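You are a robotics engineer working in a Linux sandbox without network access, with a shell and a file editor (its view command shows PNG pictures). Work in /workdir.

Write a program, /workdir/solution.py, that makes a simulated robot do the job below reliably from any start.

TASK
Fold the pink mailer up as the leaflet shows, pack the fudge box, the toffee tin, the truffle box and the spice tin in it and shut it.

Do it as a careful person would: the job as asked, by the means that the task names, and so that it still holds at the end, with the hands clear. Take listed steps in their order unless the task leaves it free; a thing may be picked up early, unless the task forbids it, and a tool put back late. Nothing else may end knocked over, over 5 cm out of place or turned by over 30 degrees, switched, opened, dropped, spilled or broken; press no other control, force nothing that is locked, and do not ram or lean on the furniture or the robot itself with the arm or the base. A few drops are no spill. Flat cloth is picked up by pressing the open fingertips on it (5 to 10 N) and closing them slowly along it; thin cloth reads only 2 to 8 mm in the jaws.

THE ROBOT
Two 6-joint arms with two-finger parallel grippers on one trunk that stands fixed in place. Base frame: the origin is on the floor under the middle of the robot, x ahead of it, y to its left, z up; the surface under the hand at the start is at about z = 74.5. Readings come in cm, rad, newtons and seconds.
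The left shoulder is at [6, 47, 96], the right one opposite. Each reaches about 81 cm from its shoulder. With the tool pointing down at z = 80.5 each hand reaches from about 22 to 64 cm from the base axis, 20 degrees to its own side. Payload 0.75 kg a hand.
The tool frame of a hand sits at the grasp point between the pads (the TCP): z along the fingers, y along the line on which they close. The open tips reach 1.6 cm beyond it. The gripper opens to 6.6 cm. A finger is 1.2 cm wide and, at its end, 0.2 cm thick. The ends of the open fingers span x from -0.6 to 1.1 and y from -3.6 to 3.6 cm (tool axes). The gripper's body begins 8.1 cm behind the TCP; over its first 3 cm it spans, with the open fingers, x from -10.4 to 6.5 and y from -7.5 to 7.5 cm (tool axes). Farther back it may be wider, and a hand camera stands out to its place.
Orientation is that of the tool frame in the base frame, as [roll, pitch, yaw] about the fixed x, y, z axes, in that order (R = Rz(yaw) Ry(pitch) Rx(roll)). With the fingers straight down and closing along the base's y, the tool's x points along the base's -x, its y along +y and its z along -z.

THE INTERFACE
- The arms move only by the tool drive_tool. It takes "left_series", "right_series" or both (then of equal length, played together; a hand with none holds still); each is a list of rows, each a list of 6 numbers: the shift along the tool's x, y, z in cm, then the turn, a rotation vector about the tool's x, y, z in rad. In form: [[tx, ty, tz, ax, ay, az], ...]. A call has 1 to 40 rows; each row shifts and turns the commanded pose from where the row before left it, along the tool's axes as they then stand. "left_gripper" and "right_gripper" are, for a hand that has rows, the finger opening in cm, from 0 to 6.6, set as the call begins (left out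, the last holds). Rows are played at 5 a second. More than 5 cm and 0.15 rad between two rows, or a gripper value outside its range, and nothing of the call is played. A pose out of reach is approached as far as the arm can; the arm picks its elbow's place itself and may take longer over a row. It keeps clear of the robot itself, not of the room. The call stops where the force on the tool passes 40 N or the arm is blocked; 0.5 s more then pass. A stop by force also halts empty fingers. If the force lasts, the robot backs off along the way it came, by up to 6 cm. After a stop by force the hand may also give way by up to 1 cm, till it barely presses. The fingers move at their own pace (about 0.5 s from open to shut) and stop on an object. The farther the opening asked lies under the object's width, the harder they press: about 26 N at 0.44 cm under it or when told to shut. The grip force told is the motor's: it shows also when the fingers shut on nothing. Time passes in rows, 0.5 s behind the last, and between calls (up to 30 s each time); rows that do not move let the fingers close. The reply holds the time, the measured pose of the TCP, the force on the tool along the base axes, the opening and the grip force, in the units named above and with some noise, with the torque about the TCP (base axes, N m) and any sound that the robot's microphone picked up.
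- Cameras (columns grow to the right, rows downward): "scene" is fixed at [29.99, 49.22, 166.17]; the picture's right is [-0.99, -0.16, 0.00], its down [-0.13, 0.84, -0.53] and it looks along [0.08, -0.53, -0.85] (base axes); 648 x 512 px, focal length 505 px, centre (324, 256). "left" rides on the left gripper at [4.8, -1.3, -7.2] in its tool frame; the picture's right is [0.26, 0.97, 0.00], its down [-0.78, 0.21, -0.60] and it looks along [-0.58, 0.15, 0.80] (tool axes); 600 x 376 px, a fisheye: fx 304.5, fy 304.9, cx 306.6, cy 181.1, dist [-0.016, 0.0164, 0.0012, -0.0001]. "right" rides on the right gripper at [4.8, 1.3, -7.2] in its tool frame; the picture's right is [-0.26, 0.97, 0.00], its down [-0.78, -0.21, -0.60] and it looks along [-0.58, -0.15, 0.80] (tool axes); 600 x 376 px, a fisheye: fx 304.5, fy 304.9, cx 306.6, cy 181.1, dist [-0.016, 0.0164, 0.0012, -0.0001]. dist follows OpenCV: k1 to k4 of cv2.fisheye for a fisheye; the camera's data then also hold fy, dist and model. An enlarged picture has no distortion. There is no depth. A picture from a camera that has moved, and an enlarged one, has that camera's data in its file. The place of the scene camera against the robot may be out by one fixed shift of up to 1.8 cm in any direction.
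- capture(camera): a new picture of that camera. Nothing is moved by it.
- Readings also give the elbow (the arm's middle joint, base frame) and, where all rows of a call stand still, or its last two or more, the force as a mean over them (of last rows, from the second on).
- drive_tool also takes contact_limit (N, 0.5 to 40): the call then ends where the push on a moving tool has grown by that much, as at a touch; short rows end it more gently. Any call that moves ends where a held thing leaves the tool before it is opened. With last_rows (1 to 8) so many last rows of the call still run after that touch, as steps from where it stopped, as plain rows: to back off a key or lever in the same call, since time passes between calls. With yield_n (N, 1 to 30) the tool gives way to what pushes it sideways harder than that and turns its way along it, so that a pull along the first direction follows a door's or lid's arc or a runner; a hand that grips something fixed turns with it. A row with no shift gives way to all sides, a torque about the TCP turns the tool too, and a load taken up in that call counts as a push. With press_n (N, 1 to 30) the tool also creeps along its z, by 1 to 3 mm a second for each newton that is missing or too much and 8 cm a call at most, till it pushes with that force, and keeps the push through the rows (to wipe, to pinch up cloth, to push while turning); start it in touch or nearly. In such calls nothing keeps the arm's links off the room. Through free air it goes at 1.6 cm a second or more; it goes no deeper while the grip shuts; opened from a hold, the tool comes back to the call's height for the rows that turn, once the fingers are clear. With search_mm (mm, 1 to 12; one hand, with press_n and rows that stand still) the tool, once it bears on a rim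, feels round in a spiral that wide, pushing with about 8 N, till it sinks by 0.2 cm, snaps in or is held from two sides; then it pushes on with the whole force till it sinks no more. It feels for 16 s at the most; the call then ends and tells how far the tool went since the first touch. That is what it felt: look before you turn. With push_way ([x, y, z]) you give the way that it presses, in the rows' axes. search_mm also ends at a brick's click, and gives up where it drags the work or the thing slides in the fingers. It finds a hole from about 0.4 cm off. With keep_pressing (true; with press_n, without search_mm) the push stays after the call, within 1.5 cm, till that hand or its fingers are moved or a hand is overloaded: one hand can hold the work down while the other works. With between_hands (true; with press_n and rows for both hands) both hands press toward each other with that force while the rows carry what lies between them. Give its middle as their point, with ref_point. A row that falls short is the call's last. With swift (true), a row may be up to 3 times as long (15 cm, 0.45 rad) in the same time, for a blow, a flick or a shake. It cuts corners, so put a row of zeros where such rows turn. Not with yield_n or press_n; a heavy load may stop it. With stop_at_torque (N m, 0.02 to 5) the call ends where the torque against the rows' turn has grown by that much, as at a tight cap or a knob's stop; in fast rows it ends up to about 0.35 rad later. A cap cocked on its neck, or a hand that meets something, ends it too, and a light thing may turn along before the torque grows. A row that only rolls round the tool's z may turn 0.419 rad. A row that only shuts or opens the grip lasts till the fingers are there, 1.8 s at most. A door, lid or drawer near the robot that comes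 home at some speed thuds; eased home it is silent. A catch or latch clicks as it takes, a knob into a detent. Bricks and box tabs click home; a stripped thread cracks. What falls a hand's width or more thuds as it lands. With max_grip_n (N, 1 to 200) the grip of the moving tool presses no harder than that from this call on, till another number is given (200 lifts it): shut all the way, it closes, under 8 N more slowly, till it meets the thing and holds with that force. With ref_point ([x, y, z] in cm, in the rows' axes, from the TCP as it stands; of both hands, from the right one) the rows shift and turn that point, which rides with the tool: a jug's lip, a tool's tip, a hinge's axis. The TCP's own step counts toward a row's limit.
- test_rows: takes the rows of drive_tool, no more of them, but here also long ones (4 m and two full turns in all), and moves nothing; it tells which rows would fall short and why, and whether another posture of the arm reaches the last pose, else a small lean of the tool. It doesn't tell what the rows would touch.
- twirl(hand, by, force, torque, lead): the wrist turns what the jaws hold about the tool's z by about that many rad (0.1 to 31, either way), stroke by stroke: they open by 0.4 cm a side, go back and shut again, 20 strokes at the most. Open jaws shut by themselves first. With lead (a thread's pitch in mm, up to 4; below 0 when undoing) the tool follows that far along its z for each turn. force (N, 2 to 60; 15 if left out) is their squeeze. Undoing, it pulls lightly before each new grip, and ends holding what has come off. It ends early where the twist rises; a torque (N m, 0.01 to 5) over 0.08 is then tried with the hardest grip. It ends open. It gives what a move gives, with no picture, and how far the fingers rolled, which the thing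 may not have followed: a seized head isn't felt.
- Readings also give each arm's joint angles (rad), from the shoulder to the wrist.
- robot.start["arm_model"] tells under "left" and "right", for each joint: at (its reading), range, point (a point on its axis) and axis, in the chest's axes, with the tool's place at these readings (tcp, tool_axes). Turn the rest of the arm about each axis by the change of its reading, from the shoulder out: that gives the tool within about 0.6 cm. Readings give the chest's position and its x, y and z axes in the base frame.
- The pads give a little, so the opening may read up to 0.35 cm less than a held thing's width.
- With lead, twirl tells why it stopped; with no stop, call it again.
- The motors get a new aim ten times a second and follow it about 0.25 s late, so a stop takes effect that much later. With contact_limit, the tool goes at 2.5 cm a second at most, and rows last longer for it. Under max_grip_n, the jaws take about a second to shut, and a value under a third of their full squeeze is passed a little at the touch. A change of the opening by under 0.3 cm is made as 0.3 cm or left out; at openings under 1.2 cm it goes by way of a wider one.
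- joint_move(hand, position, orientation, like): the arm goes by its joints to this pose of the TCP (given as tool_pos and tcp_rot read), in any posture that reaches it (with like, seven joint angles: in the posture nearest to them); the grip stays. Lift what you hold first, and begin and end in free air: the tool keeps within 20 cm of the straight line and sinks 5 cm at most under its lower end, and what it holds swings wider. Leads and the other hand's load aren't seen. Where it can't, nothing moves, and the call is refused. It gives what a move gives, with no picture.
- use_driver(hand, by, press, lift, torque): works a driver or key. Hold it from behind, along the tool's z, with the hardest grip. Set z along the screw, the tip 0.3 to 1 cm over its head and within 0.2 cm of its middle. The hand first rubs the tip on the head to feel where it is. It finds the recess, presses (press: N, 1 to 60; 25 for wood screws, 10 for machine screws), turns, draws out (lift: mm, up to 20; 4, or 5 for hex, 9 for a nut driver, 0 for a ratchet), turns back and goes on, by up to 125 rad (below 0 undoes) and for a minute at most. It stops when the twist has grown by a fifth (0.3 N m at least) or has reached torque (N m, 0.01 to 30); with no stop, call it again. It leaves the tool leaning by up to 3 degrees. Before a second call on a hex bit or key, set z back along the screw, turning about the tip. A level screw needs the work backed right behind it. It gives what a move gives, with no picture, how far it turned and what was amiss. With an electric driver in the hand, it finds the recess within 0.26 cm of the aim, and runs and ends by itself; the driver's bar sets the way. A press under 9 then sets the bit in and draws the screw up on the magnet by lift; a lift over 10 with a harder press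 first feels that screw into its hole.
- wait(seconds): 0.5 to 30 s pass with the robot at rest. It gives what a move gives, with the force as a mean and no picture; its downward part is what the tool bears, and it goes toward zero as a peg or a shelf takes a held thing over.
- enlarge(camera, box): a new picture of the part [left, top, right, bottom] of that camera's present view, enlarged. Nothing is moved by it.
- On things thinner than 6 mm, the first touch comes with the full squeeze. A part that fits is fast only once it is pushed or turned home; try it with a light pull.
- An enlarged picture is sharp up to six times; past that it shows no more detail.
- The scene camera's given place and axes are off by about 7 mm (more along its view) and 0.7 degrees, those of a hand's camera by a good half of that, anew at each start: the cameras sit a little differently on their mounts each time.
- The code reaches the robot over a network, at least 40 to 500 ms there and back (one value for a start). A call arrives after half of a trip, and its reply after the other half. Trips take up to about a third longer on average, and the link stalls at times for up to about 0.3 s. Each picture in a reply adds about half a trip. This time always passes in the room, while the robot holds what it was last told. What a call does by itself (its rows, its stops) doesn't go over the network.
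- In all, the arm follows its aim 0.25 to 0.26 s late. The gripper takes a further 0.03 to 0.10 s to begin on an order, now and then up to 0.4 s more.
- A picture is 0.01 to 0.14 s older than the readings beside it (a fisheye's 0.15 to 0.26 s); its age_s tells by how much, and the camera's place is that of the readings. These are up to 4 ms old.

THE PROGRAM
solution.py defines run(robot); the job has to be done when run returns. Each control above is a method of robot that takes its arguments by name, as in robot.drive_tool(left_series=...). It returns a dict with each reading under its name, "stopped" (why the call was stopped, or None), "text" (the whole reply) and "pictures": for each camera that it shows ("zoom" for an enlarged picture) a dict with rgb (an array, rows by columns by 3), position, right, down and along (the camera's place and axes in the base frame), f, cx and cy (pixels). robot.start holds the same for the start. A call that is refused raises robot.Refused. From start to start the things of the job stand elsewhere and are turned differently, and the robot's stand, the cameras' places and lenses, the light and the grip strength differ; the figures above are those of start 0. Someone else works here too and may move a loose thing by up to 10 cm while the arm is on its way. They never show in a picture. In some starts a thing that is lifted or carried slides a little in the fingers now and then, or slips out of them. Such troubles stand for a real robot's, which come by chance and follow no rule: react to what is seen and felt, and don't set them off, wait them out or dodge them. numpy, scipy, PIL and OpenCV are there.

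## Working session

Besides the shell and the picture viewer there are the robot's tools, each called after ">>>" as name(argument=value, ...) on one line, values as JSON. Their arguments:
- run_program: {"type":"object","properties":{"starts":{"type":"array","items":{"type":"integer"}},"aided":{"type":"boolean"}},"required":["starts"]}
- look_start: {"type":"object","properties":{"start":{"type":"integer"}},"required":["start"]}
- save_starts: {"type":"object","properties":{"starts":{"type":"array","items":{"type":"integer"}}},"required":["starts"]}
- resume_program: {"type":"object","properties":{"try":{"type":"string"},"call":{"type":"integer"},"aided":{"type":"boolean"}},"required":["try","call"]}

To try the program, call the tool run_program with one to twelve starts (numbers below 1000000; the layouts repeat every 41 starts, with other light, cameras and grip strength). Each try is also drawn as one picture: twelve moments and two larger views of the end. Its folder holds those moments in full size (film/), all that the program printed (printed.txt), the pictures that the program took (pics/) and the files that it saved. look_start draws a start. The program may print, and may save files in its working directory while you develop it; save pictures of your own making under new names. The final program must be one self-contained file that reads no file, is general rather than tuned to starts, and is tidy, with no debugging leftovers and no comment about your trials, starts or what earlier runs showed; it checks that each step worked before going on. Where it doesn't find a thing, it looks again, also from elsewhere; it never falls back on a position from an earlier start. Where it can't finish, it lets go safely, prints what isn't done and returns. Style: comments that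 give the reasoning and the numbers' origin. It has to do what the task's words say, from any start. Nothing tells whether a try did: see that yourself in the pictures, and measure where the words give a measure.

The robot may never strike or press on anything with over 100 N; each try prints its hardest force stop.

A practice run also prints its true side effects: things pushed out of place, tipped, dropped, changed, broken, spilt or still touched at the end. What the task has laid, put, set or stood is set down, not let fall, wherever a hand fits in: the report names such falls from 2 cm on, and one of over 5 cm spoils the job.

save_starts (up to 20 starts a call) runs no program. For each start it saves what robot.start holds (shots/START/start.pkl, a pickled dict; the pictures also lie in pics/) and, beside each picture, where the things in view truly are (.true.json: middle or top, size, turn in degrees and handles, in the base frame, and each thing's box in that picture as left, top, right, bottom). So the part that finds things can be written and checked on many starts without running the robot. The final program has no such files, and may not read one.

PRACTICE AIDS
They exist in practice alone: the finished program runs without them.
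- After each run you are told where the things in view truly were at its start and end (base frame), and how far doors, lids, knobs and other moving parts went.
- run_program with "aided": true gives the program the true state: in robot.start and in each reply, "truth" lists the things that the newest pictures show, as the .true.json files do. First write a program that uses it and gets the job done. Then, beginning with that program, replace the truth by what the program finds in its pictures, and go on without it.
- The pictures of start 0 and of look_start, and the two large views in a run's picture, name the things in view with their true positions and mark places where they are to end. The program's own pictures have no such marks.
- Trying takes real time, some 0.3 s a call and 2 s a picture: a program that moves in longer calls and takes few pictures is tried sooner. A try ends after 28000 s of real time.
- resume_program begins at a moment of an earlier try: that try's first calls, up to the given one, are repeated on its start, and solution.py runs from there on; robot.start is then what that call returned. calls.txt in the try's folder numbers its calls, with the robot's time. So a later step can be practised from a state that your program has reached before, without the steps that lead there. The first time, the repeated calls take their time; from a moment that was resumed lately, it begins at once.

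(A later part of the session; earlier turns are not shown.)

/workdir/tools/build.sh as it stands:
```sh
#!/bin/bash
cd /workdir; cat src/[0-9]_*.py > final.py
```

```bash
cd /workdir && cat src/3_items.py src/4_motion.py
```

```text
# ---------------------------------------------------------------------- the things to be packed

BOARD_TOP, BOARD_HALF = TABLE + 0.8, np.array([10.0, 6.0])


class Item:
    """A box or tin: its size, the side on which it is laid out, its place (u, v) in the mailer and
    the leans about v and u with which a hand gets it there past the lid and the walls."""

    def __init__(self, name, size, side, berth, leans):
        self.name, self.size, self.side, self.berth, self.leans = name, size, side, berth, leans
        self.is_round, self.top, self.yaw, self.packed = size[0] == size[1], None, 0.0, False


def items_to_pack():
    """In the order of packing: a box at each end and the tins in a row between them."""
    return [Item('fudge box', (6.2, 4.0, 2.0), 1, (0, 5.2), (22, 17)),
            Item('toffee tin', (4.6, 4.6, 2.0), 1, (2.8, 0), (33, 0)),
            Item('truffle box', (6.6, 3.6, 2.1), -1, (0, -5.3), (22, 17)),
            Item('spice tin', (4.6, 4.6, 2.0), -1, (-2.1, 0), (10, 0))]


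class Room:
    """What stands on the table besides the mailer."""

    def __init__(self):
        self.items, self.boards, self.leaflet = items_to_pack(), [], None

    def note_leaflet(self, blank):
        """It stands a few centimetres behind the flat blank and leans back."""
        flap = blank.rim()[EDGE_PANEL == NAMES.index('flap')]
        self.leaflet = np.array([flap[:, 0].max() + 4, flap[:, 1].mean(), TABLE])

    def note_boards(self):
        """Each board lies lengthwise under its two things."""
        pairs = [[item.top for item in self.items if item.side == side and item.top is not None] for side in (1, -1)]
        self.boards = [((a + b) / 2, rot(Z, np.degrees(np.arctan2(*(a - b)[1::-1])))) for a, b in (p for p in pairs if len(p) == 2)]

    def gap(self, points):
        gap = np.full(points.shape[:-1], 99.0)
        for middle, axes in self.boards:
            beside = np.linalg.norm(np.maximum(np.abs((points - middle) @ axes[:, :2]) - BOARD_HALF, 0), axis=-1)
            gap = np.minimum(gap, np.hypot(beside, np.maximum(points[..., 2] - BOARD_TOP, 0)))
        for item in self.items:
            if item.top is not None:
                beside = np.maximum(np.linalg.norm((points - item.top)[..., :2], axis=-1) - item.size[0] / 2 - 0.3, 0)
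                gap = np.minimum(gap, np.hypot(beside, np.maximum(points[..., 2] - item.top[2], 0)))
        if self.leaflet is not None:
            before = (points - self.leaflet) @ rot(Y, 30) @ -X
            gap = np.minimum(gap, np.maximum(before, np.abs(points[..., 1] - self.leaflet[1]) - 24))
        return gap

# ------------------------------------------------------------------------------------ moving

# Friction and weight leave each joint off its aim (rad): by the first row after a move upward
# in its angle, by the second after a move downward. Measured in free air and refined on the way.
JOINT_LAG = np.array([[-3.5, -8, -13, -4.5, -2, -4], [3.5, 30, 4, 4.5, 8, 4]]) * 1e-3


class Arm:
    """An arm's readings, its calibration and its last orders, the joints kept as the motors count them."""

    def __init__(self, name, side, start):
        self.name, self.side, self.errors, self.lag = name, side, np.zeros(12), JOINT_LAG.copy()
        self.grip, self.load_radius, self.adrift = OPEN, 0.0, False
        self.read(start)
        self.commanded = self.wanted = self.measured
        camera, (position, axes) = start['pictures'][name], pose_of(side, self.measured)
        self.lens = {'size': camera['rgb'].shape[:2], **{key: camera[key] for key in ('f', 'fy', 'cx', 'cy', 'dist')}}
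        self.mount = axes.T @ (camera['position'] - position), axes.T @ np.c_[camera['right'], camera['down'], camera['along']]

    def read(self, reply):
        axes = Rotation.from_euler('xyz', reply[self.name + '_tcp_rot']).as_matrix()
        self.measured = joints_for(self.side, np.array(reply[self.name + '_tool_pos']), axes)
        self.flipped = reply[self.name + '_joint angles'][5] < 0
        self.opening, self.force = reply[self.name + '_opening'], np.linalg.norm(reply[self.name + '_wrist_force'])

    @property
    def q(self):
        return self.measured + self.errors[:6]

    @property
    def goal(self):
        return self.wanted + self.errors[:6]

    def pose(self):
        return pose_of(self.side, self.q)

    def balls(self, q, opening):
        centres, radii = arm_balls(self.side, q, opening)
        if self.load_radius:
            return np.concatenate([centres, pose_of(self.side, q)[0][:, None]], 1), np.r_[radii, self.load_radius]
        return centres, radii

    def line(self, poses, step):
        """Joint angles for straight moves from the present goal through these poses."""
        poses = [pose_of(self.side, self.goal), *poses]
        parts = [between(a, b, pieces(a, b, step, 0.11)) for a, b in zip(poses, poses[1:])]
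        return joints_for(self.side, *(np.concatenate(part) for part in zip(*parts)))

    def orders(self, path, count, raw):
        """Wanted and commanded joints for count rows: the command runs ahead by the expected lag."""
        wanted = np.r_[path, np.repeat(path[-1:], count - len(path), 0)] - self.errors[:6]
        steps = np.diff(np.r_[[self.wanted], wanted], axis=0)
        if joint_margin(path).min() < -0.1 or np.abs(steps).max() > 2:
            raise Setback(f'out of the {self.name} arm\'s reach')
        leads = [self.commanded - self.wanted]
        for step in steps:
            leads.append(np.clip(leads[-1] + 12 * step, -self.lag[1], -self.lag[0]))
        return wanted, wanted if raw else wanted + leads[1:]

    def learn_lag(self, path):
        """After a move through free air: the lag of each joint in the direction in which it last went."""
        run = np.zeros(6)
        for step in np.diff(path, axis=0):
            run = np.where(run * step >= 0, run + step, step)
        surprise = np.clip(self.measured - self.commanded - self.lag, -0.01, 0.01)
        self.lag = np.clip(self.lag + 0.5 * surprise * [run > 0.02, run < -0.02], JOINT_LAG - 0.02, JOINT_LAG + 0.02)
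        self.lag[1] = self.lag.max(0)
        self.wanted = self.measured


class Stroke:
    """Way points of a hand in the mailer's frame: the point that the tool point tips goes to, the
    tool's axes, the opening on the way there and the force with which it is to push."""

    def __init__(self, points, axes, tips=tip(), grips=0.0, loads=0.0, cost=0.0):
        self.points, self.cost, count = np.array(points, float), cost, len(points)
        self.axes, self.grips = np.broadcast_to(axes, (count, 3, 3)), np.broadcast_to(grips, count)
        self.tips, self.loads = np.broadcast_to(tips, (count, 3)), np.broadcast_to(loads, (count, 3))

    def __getitem__(self, part):
        return Stroke(self.points[part], self.axes[part], self.tips[part], self.grips[part], self.loads[part], self.cost)

    def pose(self, mailer, i):
        return mailer.tool_pose(self.points[i], self.axes[i], self.tips[i])


Plan = namedtuple('Plan', 'cost arm stroke holder')
HOLDER_LEANS = [(0, 90)] + list(itertools.product((13, 25, 33, 40), range(10, 200, 30)))


def crowding(gap):
    """Cost of passing something with this gap."""
    return np.exp(-np.maximum(gap, -20) / 1.2)


def joint_line(side, corners):
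    """Rows along straight lines in joint space, each as long as one row of the drive may be."""
    rows = []
    for start, end in zip(corners, corners[1:]):
        share = np.linspace(0, 1, 41)
        position, axes = pose_of(side, start + share[:, None] * (end - start))
        turns = np.linalg.norm(rotvec(np.swapaxes(axes[:-1], 1, 2) @ axes[1:]), axis=1)
        lengths = np.maximum(np.linalg.norm(np.diff(position, axis=0), axis=1) / 4.2, turns / 0.135)
        spent = np.r_[0, np.cumsum(np.maximum(lengths, np.abs(end - start).max() / 8))]
        rows.append(start + np.interp(np.linspace(0, spent[-1], int(spent[-1]) + 2)[1:], spent, share)[:, None] * (end - start))
    return np.concatenate(rows)


class Hands:
    """Moves both arms about the mailer and the things round it."""

    def __init__(self, robot):
        self.robot, self.random = robot, np.random.default_rng(0)
        self.left, self.right = self.arms = [Arm(name, side, robot.start) for name, side in (('left', 1), ('right', -1))]
        self.mailer, self.room = Mailer(30, 0, 0), Room()

    def other(self, arm):
        return self.right if arm is self.left else self.left

    def play(self, paths, grips=None, hold=1, raw=False, resumes=3, **options):
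        """Drives the arms along their rows of joint angles and waits for hold rows more."""
        count = max(len(path) for path in paths.values()) + hold
        orders = {arm: arm.orders(np.asarray(path), count, raw) for arm, path in paths.items()}
        poses = {arm: list(zip(*pose_of(arm.side, np.r_[[arm.commanded], orders[arm][1]]))) for arm in paths}
        rows, sources = {arm: [] for arm in paths}, []
        for i in range(count):
            split = max(pieces(*poses[arm][i:i + 2], 4.9, 0.148) for arm in paths)
            sources += [i] * split
            for arm in paths:
                chain_of_poses = [poses[arm][i], *zip(*between(*poses[arm][i:i + 2], split))]
                rows[arm] += [np.r_[a[1].T @ (b[0] - a[0]), rotvec(a[1].T @ b[1])].tolist()
                              for a, b in zip(chain_of_poses, chain_of_poses[1:])]
        for arm, grip in (grips or {}).items():
            arm.grip = options[arm.name + '_gripper'] = float(np.clip(grip, 0, OPEN))
        for first in range(0, len(sources), 40):
            reply = self.robot.drive_tool(**{arm.name + '_series': rows[arm][first:first + 40] for arm in paths}, **options)
            for arm in self.arms:
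                arm.read(reply)
            if reply['stopped'] or 'out of reach' in reply['text']:
                for arm in self.arms:       # a stop takes the push off both arms
                    arm.commanded = arm.wanted = arm.measured
                    arm.adrift |= not reply['stopped']
                if not reply['stopped']:
                    raise Setback('an arm fell short')
                row = re.search(r'row (\d+)', reply['stopped'])
                # Springy card that slides off a finger is reported like a lost load.
                if 'left the tool' not in reply['stopped'] or any(arm.load_radius for arm in paths) or not resumes:
                    raise Setback(reply['stopped'])
                done = sources[min(first + int(row.group(1)) - 1, len(sources) - 1) if row else first]
                rest = {arm: path[min(done, len(path) - 1):] for arm, path in paths.items()}
                return self.play(rest, None, hold, raw, resumes - 1, **options)
        for arm, (wanted, commanded) in orders.items():
            arm.wanted, arm.commanded = arm.measured if raw else wanted[-1], commanded[-1]

    def set_grip(self, arms, opening, hold=2, **options):
        self.play({arm: arm.goal[None] for arm in arms}, dict.fromkeys(arms, opening), hold, **options)

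    def push(self, arms, force, hold=1):
        """The fingertips press with this force from where they are."""
        self.play({arm: loaded(arm.side, arm.q[None], force, tip()) for arm in arms}, hold=hold)

    def let_go(self, arms, opening, back=7.0):
        """Takes the push off, opens the fingers and draws them back along themselves."""
        self.play({arm: arm.q[None] for arm in arms}, dict.fromkeys(arms, opening))
        self.withdraw(arms, back=back)

    def withdraw(self, arms, back=0.0, up=0.0):
        paths = {}
        for arm in arms:
            position, axes = arm.pose()
            path = arm.line([(position, axes), (position - back * axes[:, 2] + up * Z, axes)], 1.7)
            paths[arm] = path[:1 + int(np.cumprod(joint_margin(path[1:]) > -0.08).sum())]
        self.play(paths, hold=0)

    def anchor(self, arm):
        """Rows are steps from the robot's own aim, which shifts where it could not follow: sets it anew,
        with the wrist bent the usual way. The left arm counts its joints as the mirror image of the right."""
        position, axes = pose_of(arm.side, arm.commanded)
        like = np.insert(arm.commanded * (-arm.side, 1, 1, -arm.side, 1, -arm.side), 2, 0)
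        try:
            arm.read(self.robot.joint_move(hand=arm.name, position=position.tolist(), like=like.tolist(),
                                           orientation=Rotation.from_matrix(axes).as_euler('xyz').tolist()))
        except self.robot.Refused:
            return
        arm.wanted, arm.adrift = arm.measured, False

    # Travel through free air.

    def fixed_gap(self, arm, q, centres, sink=0.0):
        """Distance of the balls' centres from the room and from the slab, which the robot shuns by
        another centimetre, going by its own readings."""
        as_read = centres + (pose_of(arm.side, q - arm.errors[:6])[0] - pose_of(arm.side, q)[0])[..., None, :]
        slab = np.hypot(np.maximum(as_read[..., 0] - SLAB_FACE - 1, 0), np.maximum(as_read[..., 2] - SLAB_TOP - 0.1 - sink, 0))
        return np.minimum(slab, self.room.gap(centres))

    def gaps(self, arm, q, opening, other_q):
        """Room left round the arm at each row, with the other arm at other_q."""
        centres, radii = arm.balls(q, opening)
        gap = np.minimum(np.minimum(self.mailer.gap(centres), centres[..., 2] - TABLE), self.fixed_gap(arm, q, centres))
        others, other_radii = self.other(arm).balls(other_q[None], OPEN)
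        return np.minimum((gap - radii).min(1), ball_gap(centres, radii, others[0], other_radii) - 1)

    def route(self, arm, goal, opening, other_q):
        """Rows to the goal that keep 2.5 cm of room, or near their ends as much as there is; or None."""
        ends = np.array([arm.q, goal])
        end_gaps, (positions, axes) = self.gaps(arm, ends, opening, other_q) - 0.3, pose_of(arm.side, ends)

        def is_clear(rows):
            rows = np.r_[rows, (rows + np.r_[ends[:1], rows[:-1]]) / 2]
            away = np.linalg.norm(pose_of(arm.side, rows)[0][:, None] - positions, axis=2)
            return (self.gaps(arm, rows, opening, other_q) >= np.minimum(2.5, (end_gaps + 0.15 * away).min(1))).all()

        detours = [joint_line(arm.side, ends)]
        if is_clear(detours[0]):
            return detours[0]
        for i in range(240):        # by way of points drawn back from the ends, ever farther afield
            back, up = self.random.uniform(0, (8, 8 + i / 12), (2, 2)).T[..., None]
            aside = self.random.normal(size=(2, 3)) * (i / 50, i / 50, 0)
            stops = joints_for(arm.side, positions - back * axes[..., 2] + up * Z + aside, axes)
            stops = (stops[:1], stops[1:], stops)[i % 3]
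            if joint_margin(stops).min() > 0:
                detours.append(joint_line(arm.side, [ends[0], *stops, goal]))
        return next((rows for rows in sorted(detours[1:], key=len) if is_clear(rows)), None)

    def stay_apart(self, paths):
        count = max(len(path) for path in paths.values())
        left, right = (arm.balls(paths[arm][np.minimum(np.arange(count), len(paths[arm]) - 1)], OPEN) for arm in self.arms)
        gaps = [ball_gap(left[0][i:i + 1], left[1], right[0][i], right[1])[0] for i in range(count)]
        return min(gaps) > min(4, gaps[0] - 0.3, gaps[-1] - 0.3)

    def travel(self, poses, grips=None, may_park=True):
        """Takes the hands to these poses, together where their ways do not meet."""
        goals, grips = {arm: joints_for(arm.side, *pose) for arm, pose in poses.items()}, grips or {}
        if min(joint_margin(goal) for goal in goals.values()) < -0.05:
            raise Setback('a pose is out of reach')
        for order in itertools.permutations(goals):
            places, paths = {arm: arm.q for arm in self.arms}, {}
            for arm in order:
                others, other_radii = self.other(arm).balls(places[self.other(arm)][None], 0)
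                if ball_gap(*arm.balls(goals[arm][None], 0), others[0], other_radii)[0] > (-1 if arm is order[-1] else 2):
                    paths[arm] = self.route(arm, goals[arm], max(arm.grip, grips.get(arm, 0)), places[self.other(arm)])
                if paths.get(arm) is None:
                    break
                places[arm] = goals[arm]
            else:
                for part in [paths] if len(paths) == 2 and self.stay_apart(paths) else [{arm: paths[arm]} for arm in order]:
                    starts = {arm: arm.q for arm in part}
                    self.play(part, {arm: grips[arm] for arm in part if arm in grips})
                    for arm in part:
                        arm.learn_lag(np.r_[[starts[arm]], part[arm]])
                return
        if len(goals) < 2 or not may_park:
            raise Setback('no free way')
        self.travel({arm: self.parking(arm) for arm in goals}, may_park=False)
        self.travel(poses, grips, may_park=False)

    @staticmethod
    def parking(arm):
        return np.array([32, 31 * arm.side, 100.0]), DOWN

    # Strokes on the card.

    def rate(self, arm, strokes, shapes, bare, sink):
        """Cost of each stroke by the room that it leaves, with the balls that it sweeps.

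        shapes gives the creases' angles at each way point; the hand may touch the card within bare of
        its tool point; it may come sink nearer to the slab's top, as a pressing hand stands higher than told.
        """
        points, axes, tips = (np.array([getattr(stroke, part) for stroke in strokes]) for part in ('points', 'axes', 'tips'))
        q = joints_for(arm.side, *self.mailer.tool_pose(points, axes, tips))
        margin = np.where(np.abs(np.diff(q, axis=1)).max((1, 2), initial=0) < 1.5, joint_margin(q).min(1), -1)
        card, fixed, swept = [], [], []
        for i, grip in enumerate(strokes[0].grips):
            centres, radii = arm_balls(arm.side, q[:, i], grip)
            own = np.r_[hand_balls(arm.side, grip)[:, :3], np.full((6, 3), 99)]
            touching = 9.0 * (np.linalg.norm(own - tips[:, i, None], axis=2) < bare)
            for shape in shapes if len(points[0]) == 1 else shapes[i:i + 1]:
                card.append(self.mailer.folded(shape).gap(centres) + touching - radii)
            table = centres[..., 2] - TABLE + 9.0 * (np.abs(own[:, 2]) < 6)
            fixed.append(np.minimum(table, self.fixed_gap(arm, q[:, i], centres, sink)) - radii)
            swept.append(centres)
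        room = np.c_[np.min(card, (0, 2)) + 0.8, np.min(fixed, (0, 2)) + 0.3, 12 * margin]
        cost = crowding(room).sum(1) + 20 * (margin < 0) + [stroke.cost for stroke in strokes]
        return cost, np.concatenate(swept, 1), np.tile(radii, len(swept))

    def plan(self, arm, strokes, shapes, spots=(), bare=4.0, sink=0.0, beside=None):
        """The stroke that leaves most room, and how the other hand is to hold the card down at one of
        the spots (u, v) meanwhile; without spots, beside is that arm's posture if it is near."""
        costs, swept, radii = self.rate(arm, strokes, shapes, bare, sink)
        other, holders = self.other(arm), [None]
        if len(spots):
            holders = [Stroke([(*spot, CARD)], lean(other.side, tilt, bearing, roll), cost=0.06 * rank + 0.002 * tilt)
                       for rank, spot in enumerate(spots) for tilt, bearing in HOLDER_LEANS for roll in (0, -45, 45, -90, 90)]
            holder_costs, holder_balls, holder_radii = self.rate(other, holders, shapes, 2.2, 2.0)
        else:
            holder_balls, holder_radii = arm_balls(other.side, (joints_for(other.side, *self.parking(other)) if beside is None else beside)[None], 0)
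            holder_costs = np.zeros(1)
        kept, plans = np.argsort(holder_costs)[:200], []
        for i in np.argsort(costs)[:8]:
            totals = costs[i] + holder_costs[kept] + crowding(ball_gap(holder_balls[kept], holder_radii, swept[i], radii) - 0.7)
            plans.append(Plan(totals.min(), arm, strokes[i], holders[kept[totals.argmin()]]))
        return min(plans, key=lambda plan: plan.cost)

    def approach(self, strokes, park=False):
        """Travels to the strokes' first way points; with park, a hand that has none gets out of the way."""
        poses = {arm: stroke.pose(self.mailer, 0) for arm, stroke in strokes.items()}
        parked = {arm: self.parking(arm) for arm in self.arms if park}
        self.travel({**parked, **poses}, {arm: stroke.grips[0] for arm, stroke in strokes.items()})

    def follow(self, strokes, step=1.2, hold=1, **options):
        """Goes on from the strokes' first way points to their last, in one call for each opening."""
        paths, count = {arm: [] for arm in strokes}, len(next(iter(strokes.values())).points)
        for i in range(1, count):
            ends = {arm: (stroke.pose(self.mailer, i - 1), stroke.pose(self.mailer, i)) for arm, stroke in strokes.items()}
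            rows = max(pieces(*pair, step, 0.11) for pair in ends.values())
            for arm, stroke in strokes.items():
                loads = np.linspace(stroke.loads[i - 1], stroke.loads[i], rows + 1)[1:] @ self.mailer.axes.T
                paths[arm] += list(loaded(arm.side, joints_for(arm.side, *between(*ends[arm], rows)), loads, stroke.tips[i]))
            if i == count - 1 or any(stroke.grips[i + 1] != stroke.grips[i] for stroke in strokes.values()):
                self.play({arm: np.array(path) for arm, path in paths.items()},
                          {arm: stroke.grips[i] for arm, stroke in strokes.items()}, hold, **options)
                paths = {arm: [] for arm in strokes}

    @staticmethod
    def descent(spot, force):
        """The stroke that sets the shut fingertips on a spot from above and presses."""
        return Stroke(spot.points + np.outer((2.5, 0, 0, 0), Z), spot.axes, loads=np.outer((0, 0, 0.5, 1), -force * Z))

    def begin(self, plan):
        """Brings the working hand to its start and has the other press the card to the table.

        Up to 20 N hold against the few newtons that a crease takes; the reading, which has the
        joints' friction in it, has to stay clear of the force stop at 40 N.
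        """
        if plan.cost > 20:
            raise Setback('no room for the move')
        if plan.holder is None:
            return self.approach({plan.arm: plan.stroke}, park=True)
        holder, descent = self.other(plan.arm), self.descent(plan.holder, 10)
        self.approach({holder: descent, plan.arm: plan.stroke})
        self.follow({holder: descent}, 0.8)
        self.push([holder], -np.clip(10 + 0.7 * (32 - holder.force), 10, 20) * Z, hold=0)
```

```bash
cd /workdir && cat src/5_look.py dev/wrap.py tools/stub.sh
```

```text
# ----------------------------------------------------------------------------------- looking

def viewpoint(arm, target, distance, tilt, bearing, roll=0):
    """Tool pose from which the camera sees the target just beyond the open fingertips."""
    axes = lean(arm.side, tilt, bearing, roll)
    return target - axes @ (distance * rot(Y, -19) @ Z + arm.mount[0]), axes


class Eyes(Hands):
    """Keeps the model of the mailer and of the things up to date."""

    def __init__(self, robot):
        super().__init__(robot)
        self.hopes = {}

    def view(self, arm):
        return View(arm, self.robot.capture(camera=arm.name)['pictures'][arm.name], self.other(arm))

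    def can_go(self, arm, pose, room=3):
        q = joints_for(arm.side, *pose)
        return joint_margin(q) > 0.1 and self.gaps(arm, q[None], OPEN, joints_for(-arm.side, *self.parking(self.other(arm))))[0] > room

    def retire(self, poses):
        """Takes the open hands to poses in free air and makes sure of the robot's aim there."""
        self.travel(poses, dict.fromkeys(poses, OPEN))
        for arm in poses:
            if arm.adrift or arm.flipped or np.abs(arm.measured - arm.commanded - JOINT_LAG.mean(0)).max() > 0.05:
                self.anchor(arm)

    def calibrate(self):
        """Finds the flat blank and, from views of it in unlike postures, how the joints' zeros and the
        cameras' mounts are off. That takes the fingertips' error from several millimetres to about one."""
        wide = np.r_[8.0, 8.0, 20.0] ** 2
        estimate = np.r_[self.mailer.vector(), np.zeros(24)]
        covariance = np.diag(np.r_[wide, np.full(len(CREASES), 0.1), ARM_ERRORS ** 2, ARM_ERRORS ** 2])
        # Target on the blank (u, v), distance, tilt, bearing, roll.
        postures = [((7, 14), 36, 0, 90, 0), ((6, 12), 22, 50, 90, 0), ((12, 11), 22, 35, 30, 0), ((8, 13), 20, 20, 60, -90),
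                    ((14, 11), 24, 30, 45, 180), ((4, 13), 20, 25, 100, 90), ((12, 10), 26, 40, 70, 0)]
        good = dict.fromkeys(self.arms, 0)
        for turn, ((u, v), *posture) in enumerate(postures * 2):
            if turn >= len(postures) and min(good.values()) >= 4:
                break
            poses = {arm: viewpoint(arm, self.mailer.to_base((u, 0, 0)) + v * arm.side * Y, *posture) for arm in self.arms}
            poses = {arm: pose for arm, pose in poses.items() if self.can_go(arm, pose)}
            try:
                self.retire({arm: poses.get(arm, self.parking(arm)) for arm in self.arms})
            except Setback:
                continue
            for arm in poses:
                view, results = self.view(arm), []
                for spread, reach in ((0, (0, 0)), (1, (12, 36))):      # where it was, else wherever it has been put
                    guess, prior = estimate.copy(), covariance.copy()
                    prior[:3, :3] += spread * np.diag(wide)
                    if spread or not good[arm]:
                        guess[:3] = locate([view], self.mailer, *reach).vector()[:3]
                    new, new_covariance, found = fit([view], guess, estimate, prior, (20, 14, 10, 7, 5, 3, 3))
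                    surprise = (new - estimate) @ np.linalg.solve(prior, new - estimate)
                    results.append((found - 0.01 * surprise - 0.15 * spread, new, new_covariance))
                    view.place(arm.errors)
                merit, new, new_covariance = max(results, key=lambda result: result[0])
                if merit > 0.35:
                    estimate, covariance, good[arm] = new, new_covariance, good[arm] + 1
                    self.mailer = Mailer(*estimate[:3])
                    for each in self.arms:
                        each.errors = estimate[errors_of(each.side)]
            if self.room.leaflet is None and any(good.values()):
                self.room.note_leaflet(self.mailer)
        if min(good.values()) < 3:
            raise GiveUp('the flat mailer was not found')

    def outlooks(self, arm, mailer, holder):
        """Poses from which the arm can look at the mailer, with the information that each would give."""
        moved = np.isin(EDGE_PANEL, [NAMES.index(name) for name in self.hopes] or EDGE_PANEL)
        target = (mailer.rim()[moved].mean(0) + mailer.to_base((2, 0, 3))) / 2
        poses = [viewpoint(arm, target, *posture) for posture in
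                 itertools.product((27, 35), (15, 35, 52, 66), (15, 45, 75, 105, 135), (0, -90, 90, 180))]
        q = joints_for(arm.side, *(np.array(part) for part in zip(*poses)))
        beside = holder.q if holder else joints_for(-arm.side, *self.parking(self.other(arm)))
        near = np.abs(q - arm.q).max(1)
        usable = np.flatnonzero((joint_margin(q) > 0.1) & (self.gaps(arm, q, OPEN, beside) > 3))
        return [(poses[i], q[i], Camera(arm, q[i] - arm.errors[:6], [holder] * bool(holder)).information(mailer), 0.1 * near[i])
                for i in usable]

    def vantage(self, holder, known):
        """The poses of the free hands that leave least doubt, given the inverse covariance known so far."""
        mailer, chosen = self.mailer.folded(self.hopes), {}
        options = {arm: self.outlooks(arm, mailer, holder) for arm in self.arms if arm is not holder}
        enough = np.r_[0.1, 0.1, 0.5, np.full(len(CREASES), 1.5)]
        for arm in [*options, *options]:        # each in turn, then once more in view of the other's choice
            fellow = chosen.get(self.other(arm))
            if options[arm]:
                q, information, costs = (np.array(part) for part in list(zip(*options[arm]))[1:])
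                left = np.linalg.inv(known + information + (fellow[2] if fellow else 0)).diagonal(0, 1, 2)
                costs = costs + np.log1p(left / enough ** 2).sum(1)
                if fellow:
                    costs += 99 * (self.gaps(arm, q, OPEN, fellow[1]) < 3)
                chosen[arm] = options[arm][costs.argmin()]
        return {arm: chosen[arm][0] if arm in chosen else self.parking(arm) for arm in options}

    def look(self, holder=None):
        """Fits the mailer to new pictures, from further places as long as they leave it in doubt."""
        views, errors = [], np.r_[self.left.errors, self.right.errors]
        known = np.diag(doubts(self.mailer, self.hopes) ** -2)
        for turn in range(4):
            poses = self.vantage(holder, known)
            try:
                self.retire(poses)
            except Setback:
                pass
            new = [self.view(arm) for arm in poses]
            known = known + sum(view.information(self.mailer.folded(self.hopes)) for view in new)
            views = views[-2:] + new
            sighting = self.interpret(views, errors)
            if sighting.found > 0.4 and (sighting.doubts.max() < 4 or turn):
                self.mailer, self.hopes = sighting.mailer, {}
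                return
        raise GiveUp('the mailer cannot be made out')

    def interpret(self, views, errors):
        sighting = interpret(views, self.mailer, self.hopes, errors, False)
        return sighting if sighting.found > 0.4 else interpret(views, self.mailer, self.hopes, errors, True)

    def survey(self):
        """Finds the things on their boards."""
        views = {arm: [] for arm in self.arms}
        for x, y, tilt, bearing in ((38, 36, 0, 90), (46, 36, 15, 20)):
            self.retire({arm: viewpoint(arm, np.array([x, y * arm.side, TABLE]), 36, tilt, bearing) for arm in self.arms})
            for arm in self.arms:
                views[arm].append(self.view(arm))
        self.find_items(views)
        self.room.note_boards()
"""development wrapper: logging, truth, resume, dry runs"""
import sys,os,re,pickle,time,traceback,importlib.util,shutil,numpy as np,cv2
sys.path.insert(0,'/workdir')
import final as F
from final import X,Y,Z,Mailer
np.set_printoptions(precision=1,suppress=True,linewidth=200)
LONG={'outer wall':'outer','wall top':'top','inner wall':'inner','lid wing':'wing','front wall':'front','back wall':'back','tuck flap':'flap'}
def cname(n):
    n=n[12:]
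    if n in LONG or n=='lid': return LONG.get(n,n)
    s,_,r=n.partition(' '); return s+' '+LONG.get(r,r)
AB={n:(n[0].upper()+{'outer':'O','top':'T','inner':'I','back ear':'B','front ear':'F','wing':'W'}[n.split(' ',1)[1]] if ' ' in n else n) for n in F.CREASES}
def true_mailer(truth,base,since=-1):
    ang=dict(base.angles); pose=base.vector()[:3]; seen=set(); old=set(); tilt=0
    for t in truth:
        if t['name']=='pink mailer': pose=[*t['centre'][:2],base.yaw+(t['yaw']+90-base.yaw+180)%360-180]; seen.add('pose'); tilt=t.get('tilt',0)
        elif 'now' in t and cname(t['name']) in ang: ang[cname(t['name'])]=t['now']; (seen if t.get('n',0)>=since else old).add(cname(t['name']))
    m=Mailer(*pose,ang); m.seen=seen; m.old=old; m.tilt=tilt; return m
def fmt(m,ref=None,by=2.5):
    s=f"[{m.origin[0]:.1f},{m.origin[1]:.1f},{m.yaw:.0f}{' TILT%d'%m.tilt if getattr(m,'tilt',0) else ''}] "
    return s+' '.join(f"{AB[n]}={a:.0f}{'' if n in getattr(m,'seen',[n]) else '~' if n in getattr(m,'old',[]) else '?'}" for n,a in m.angles.items() if (abs(a)>2 if ref is None else abs(a-ref.angles[n])>by))
class Proxy:
    def __init__(s,robot):
        s.r=robot; s.start=robot.start; s.Refused=getattr(robot,'Refused',None); s.n=0; s.known={}; s.last={'clock':robot.start['clock']}; s.note(robot.start)
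    def note(s,r):
        for t in r.get('truth') or []: s.known[t['name']]=dict(t,n=s.n)
    @property
    def truth(s): return list(s.known.values())
    def __getattr__(s,name):
        def call(**k):
            r=getattr(s.r,name)(**k); s.n+=1; s.last={'clock':r.get('clock',s.last['clock'])}; s.note(r)
            if name not in('capture','enlarge'):
                s.F={h:np.array(r[h+'_wrist_force']) for h in('left','right') if h+'_wrist_force' in r}
                for h,sd in(('left',1),('right',-1)):
                    if h+'_joint angles' in r and r[h+'_joint angles'][5]<0: print('   FLIPPED',s.n,h)
                extra=[l for l in r['text'].split('\n') if l and not re.match(r'(stops so far|clock|left_|right_|chest|left joints|right joints)',l)]
                if extra: print('   NOTE',s.n,[x[:100] for x in extra])
            return r
        return call
class Dev(F.Job):
    ZOOM=True; NOPEEK={'turn_to','withdraw','recover'}; PEEK=(); FORCES=False; CAM=None; TRUTH=False; DRY=False; STOP=None; LOOKS=999; VERBOSE=False; ITEMS_TRUE=True
    def save(s):
        if not s.DRY: pickle.dump((s.robot.n,{k:v for k,v in s.__dict__.items() if k not in('robot','whys')},s.robot.last,s.robot.known),open(f"/workdir/dev/st/{s.robot.last['clock']}_{os.getpid()}.pkl",'wb'))
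    def log(s,kind,**k):
        if not s.DRY: pickle.dump(k,open(f'{kind}{s.robot.n:03d}.pkl','wb'))
    def view(s,arm):
        if s.DRY: return F.Camera(arm,arm.measured)
        v=super().view(arm); v.args=dict(arm=pickle.dumps(arm),other=pickle.dumps(s.other(arm)),pic={'rgb':cv2.imencode('.png',v.rgb)[1]}); s.recent=getattr(s,'recent',[])[-13:]+[v.args]; return v
    def calibrate(s):
        if s.DRY: s.mailer=s.robot.r.mailer; s.room.note_leaflet(s.mailer); return
        super().calibrate(); s.log('cal',views=s.recent,truth=s.robot.start.get('truth')); s.recent=[]
        print('calibrated',s.robot.n,s.robot.last['clock'],s.mailer.vector()[:3],fmt(true_mailer(s.robot.start.get('truth') or [],s.mailer)))
        for a in s.arms: print('  ',np.degrees(a.errors[:6]),a.errors[6:9],'lag',(a.lag*1e3).astype(int).tolist())
    def anchor(s,arm):
        if s.DRY: return
        b=(arm.measured-arm.commanded)*1e3; super().anchor(arm); print('   anchor',arm.name,b.astype(int),((arm.measured-arm.commanded)*1e3).astype(int))
    def true_items(s,items):
        T=s.robot.known
        for i in items:
            t=T[i.name]; i.top=np.array(t['centre'])+Z*i.size[2]/2; i.yaw=t['yaw']
    def find_items(s,views):
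        if not s.DRY: s.log('survey',views=[v.args for a in s.arms for v in views[a]],truth=s.robot.truth)
        s.true_items(s.room.items)
    def find_item(s,arm,item):
        s.retire({arm:F.viewpoint(arm,item.top,24,10,20)}); v=s.view(arm)
        if not s.DRY: s.log('item',views=[v.args],truth=s.robot.truth,name=item.name)
        s.true_items([item])
    def zoom(s,P,rad):
        c=s.scene; q=(P-c['position'])@np.c_[c['right'],c['down'],c['along']]; x,y=np.array([c['cx'],c['cy']])+c['f']*q[:2]/q[2]; w=rad*c['f']/q[2]
        s.robot.enlarge(camera='scene',box=[int(v) for v in(max(0,x-1.26*w),max(0,y-w),min(648,x+1.26*w),min(512,y+w))])
    def interpret(s,views,errors):
        if s.DRY:
            s.mailer=s.mailer.folded(s.hopes); return F.Sighting(s.mailer,1,np.zeros(3))
        t0=time.process_time(); S=super().interpret(views,errors); m=S.mailer; s.dt=time.process_time()-t0
        T=true_mailer(s.robot.truth,m,s.free_since)
        s.log('look',views=[v.args for v in views],before=s.mailer,hopes=s.hopes,errors=errors,truth=T,raw=s.robot.truth,items=pickle.dumps(s.room))
        tail=f"| {S.found:.2f}"+''.join(f' ±{AB[n]}{d:.0f}' for n,d in zip(F.CREASES,S.doubts[3:]) if d>3.5 and not n.endswith(('top','inner')))
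        if not s.robot.truth: print(f" {s.robot.n} t{s.robot.last['clock']:.0f}",fmt(m,s.mailer),tail); return S
        for n in T.old:
            if n in s.hopes or abs(m.angles[n]-T.angles[n])<9 or abs(m.angles[n]-s.mailer.angles[n])<6: T.angles[n]=m.angles[n]
        bad=' '.join(f"{AB[n]}={a:.0f}/{T.angles[n]:.0f}" for n,a in m.angles.items() if abs(a-T.angles[n])>(9 if n.endswith(('top','inner')) else 5)); d=m.vector()[:3]-T.vector()[:3]
        print(f" {s.robot.n} t{s.robot.last['clock']:.0f}",fmt(T,s.mailer,5),tail,d if (np.abs(d)>(.45,.45,2)).any() else '',bad and 'VIS '+bad)
        if not s.TRUTH or not(bad or (np.abs(d)>(.7,.7,3)).any()): return S
        return F.Sighting(F.refine(views,T,errors,np.r_[.3,.3,1,[.5 if n in T.seen else 5 for n in F.CREASES]],(5,3,3)).mailer,1,np.zeros(3))
    def look(s,holder=None):
        s.free_since=s.robot.n; super().look(holder); s.recent=[]
        if holder is None:
            s.save(); Dev.LOOKS-=1
            if Dev.LOOKS<=0: raise SystemExit
    def plan(s,*a,**k):
        p=super().plan(*a,**k); s.costs=getattr(s,'costs',[])+[f'{p.arm.name[0]}{p.cost:.1f}']
        s.whys=getattr(s,'whys',[])[-6:]+[(p.stroke,(p,a[2],k.get('bare',4),k.get('beside')))]
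        return p
    def approach(s,strokes,park=False):
        for st,why in getattr(s,'whys',[]):
            if s.VERBOSE and why[0].cost>s.VERBOSE and any(st is x for x in strokes.values()): s.explain(*why)
        super().approach(strokes,park)
    def begin(s,plan):
        if plan.cost>20:
            for st,why in s.whys:
                if why[0].cost>15: s.explain(*why)
        super().begin(plan)
    def explain(s,p,shapes,bare,beside):
        st=p.stroke; arm=p.arm; q=F.joints_for(arm.side,*s.mailer.tool_pose(st.points,st.axes,st.tips)); o=s.other(arm); R=[]
        oq=F.joints_for(o.side,*p.holder.pose(s.mailer,0)) if p.holder else beside if beside is not None else F.joints_for(o.side,*s.parking(o)); ob,orr=F.arm_balls(o.side,oq[None],0)
        for i in range(len(q)):
            c,r=F.arm_balls(arm.side,q[i:i+1],st.grips[i]); own=np.r_[F.hand_balls(arm.side,st.grips[i])[:,:3],np.full((6,3),99)]
            card=s.mailer.folded(shapes[min(i,len(shapes)-1)]).gap(c)[0]+9*(np.linalg.norm(own-st.tips[i],axis=1)<bare)-r; fx=s.fixed_gap(arm,q[i:i+1],c)[0]-r; m=np.minimum(q[i]-F.JOINT_LOW,F.JOINT_HIGH-q[i])
            R.append((card.min(),card.argmin(),fx.min(),fx.argmin(),12*m.min(),m.argmin()+1,F.ball_gap(c,r,ob[0],orr)[0],0))
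        R=np.array(R); print('    ?',arm.name,*[f'{n} {R[:,j].min():.1f}@{R[:,j].argmin()}/{R[R[:,j].argmin(),j+1]:.0f}' for n,j in(('card',0),('fixed',2),('joint',4),('other',6))],p.holder and f'hold {p.holder.points[0]} {s.rate(o,[p.holder],shapes,2.2,2)[0]}')
    def until(s,done,move,failure,tries=5):
        def logged():
            s.costs=[]
            s.ops=[]
            try: move()
            except F.Setback:
                if s.DRY: print('   at',[f.name for f in traceback.extract_tb(sys.exc_info()[2])][1:]); 
                raise
            finally: print(s.ops[0] if s.ops else move.__name__,s.attempt,*s.costs,end=': ')
        super().until(done,logged,failure,tries)
    def play(s,paths,*a,**k):
        r=super().play(paths,*a,**k); stack=[f.name for f in traceback.extract_stack()]
        if not s.DRY and 'travel' not in stack and stack.count('play')==1 and any(n in stack for n in s.PEEK) and not(s.NOPEEK&set(stack)): s.peek(stack[-2],paths)
        return r
    def peek(s,tag,arms,rad=14):
        c=s.scene; P=s.mailer.to_base((0,0,4)); q=(P-c['position'])@np.c_[c['right'],c['down'],c['along']]; x,y=np.array([c['cx'],c['cy']])+c['f']*q[:2]/q[2]; w=rad*c['f']/q[2]
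        if not s.CAM: pass
        elif s.CAM=='scene': s.robot.enlarge(camera='scene',box=[int(v) for v in(max(0,x-1.26*w),max(0,y-w),min(648,x+1.26*w),min(512,y+w))])
        else:
            a=list(arms)[-1]; s.robot.enlarge(camera=a.name,box=[110,70,500,314]) if s.CAM=='hand' else s.robot.capture(camera=a.name)
        T=true_mailer([t for t in s.robot.truth if t['n']>=s.robot.n-1],s.mailer)
        print('    ',s.robot.n,tag,*[f"{a.name[0]}{s.mailer.axes.T@(a.pose()[0]+a.pose()[1]@F.tip()-s.mailer.origin)}g{a.opening:.1f}" for a in arms],fmt(T,s.mailer),*[f'{a.name[0]}F{s.robot.F[a.name].round()} lag{((a.measured-a.commanded)*1e3).astype(int)}' for a in arms if s.FORCES])
def named(n):
    def op(s,*a,**k):
        s.ops=getattr(s,'ops',[])+[n]; return getattr(F.Job,n)(s,*a,**k)
    setattr(Dev,n,op)
for n in 'pry tilt sweep_plan bend_back drag bend_front_plan fold_ear lift_side turn lock_at_slab lock_second_side pack_item fold_wings crease_flap press_wings_in tuck_flap press_lid'.split(): named(n)
def fix(job):
    for a in getattr(job,'arms',job):
        a.__dict__.setdefault('adrift',False)
        if not hasattr(a,'lens'):
            c=pickle.load(open('/workdir/shots/5/start.pkl','rb'))['pictures'][a.name]; a.lens={'size':(376,600),**{k:c[k] for k in('f','fy','cx','cy','dist')}}
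def main(robot,cls=None,then=None,**config):
    cls=cls or Dev
    for k,v in config.items(): setattr(Dev,k,v)
    p=Proxy(robot)
    if robot.start['clock']>0:
        D='/workdir/dev/st/'; C=[pickle.load(open(D+f,'rb')) for f in os.listdir(D) if abs(robot.start['clock']-float(f.split('_')[0]))<3]
        dist=lambda c:sum(np.abs(c[1][h].measured-F.joints_for(sd,np.array(robot.start[h+'_tool_pos']),F.Rotation.from_euler('xyz',robot.start[h+'_tcp_rot']).as_matrix())).sum() for h,sd in(('left',1),('right',-1)))+.01*abs(c[2]['clock']-robot.start['clock'])
        c=min(C,key=dist); job=cls.__new__(cls); job.__dict__.update(c[1]); job.robot=p; p.n=c[0]; fix(job); p.known={**(c[3] if len(c)>3 else {}),**{k:dict(v,n=p.n) for k,v in p.known.items()}}; print('resumed',c[0],round(dist(c),3),job.stage,fmt(job.mailer))
    else: job=cls(p); job.stage='calibrate'; job.scene={k:v for k,v in robot.start['pictures']['scene'].items() if k!='rgb'}
    if not Dev.DRY: shutil.copy('/workdir/final.py','final_used.txt')
    S=F.Job.STAGES
    try:
        if then: return then(job)
        for stage in S[S.index(job.stage):]:
            job.stage=stage
            if stage!='calibrate': job.save()
            if stage==Dev.STOP: break
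            getattr(job,stage)()
        print('END',p.n,p.last['clock'])
    except SystemExit: pass
    except (F.GiveUp,F.Setback) as e: print('GAVE UP',e); job.recover()
    return job
#!/bin/bash
# usage: stub.sh "config kwargs"
cd /workdir; tools/build.sh
cat > solution.py <<EOF
import sys; sys.path.insert(0,'/workdir/dev')
for m in ('final','wrap'): sys.modules.pop(m,None)
from wrap import *
def run(robot): main(robot,$1)
EOF
```

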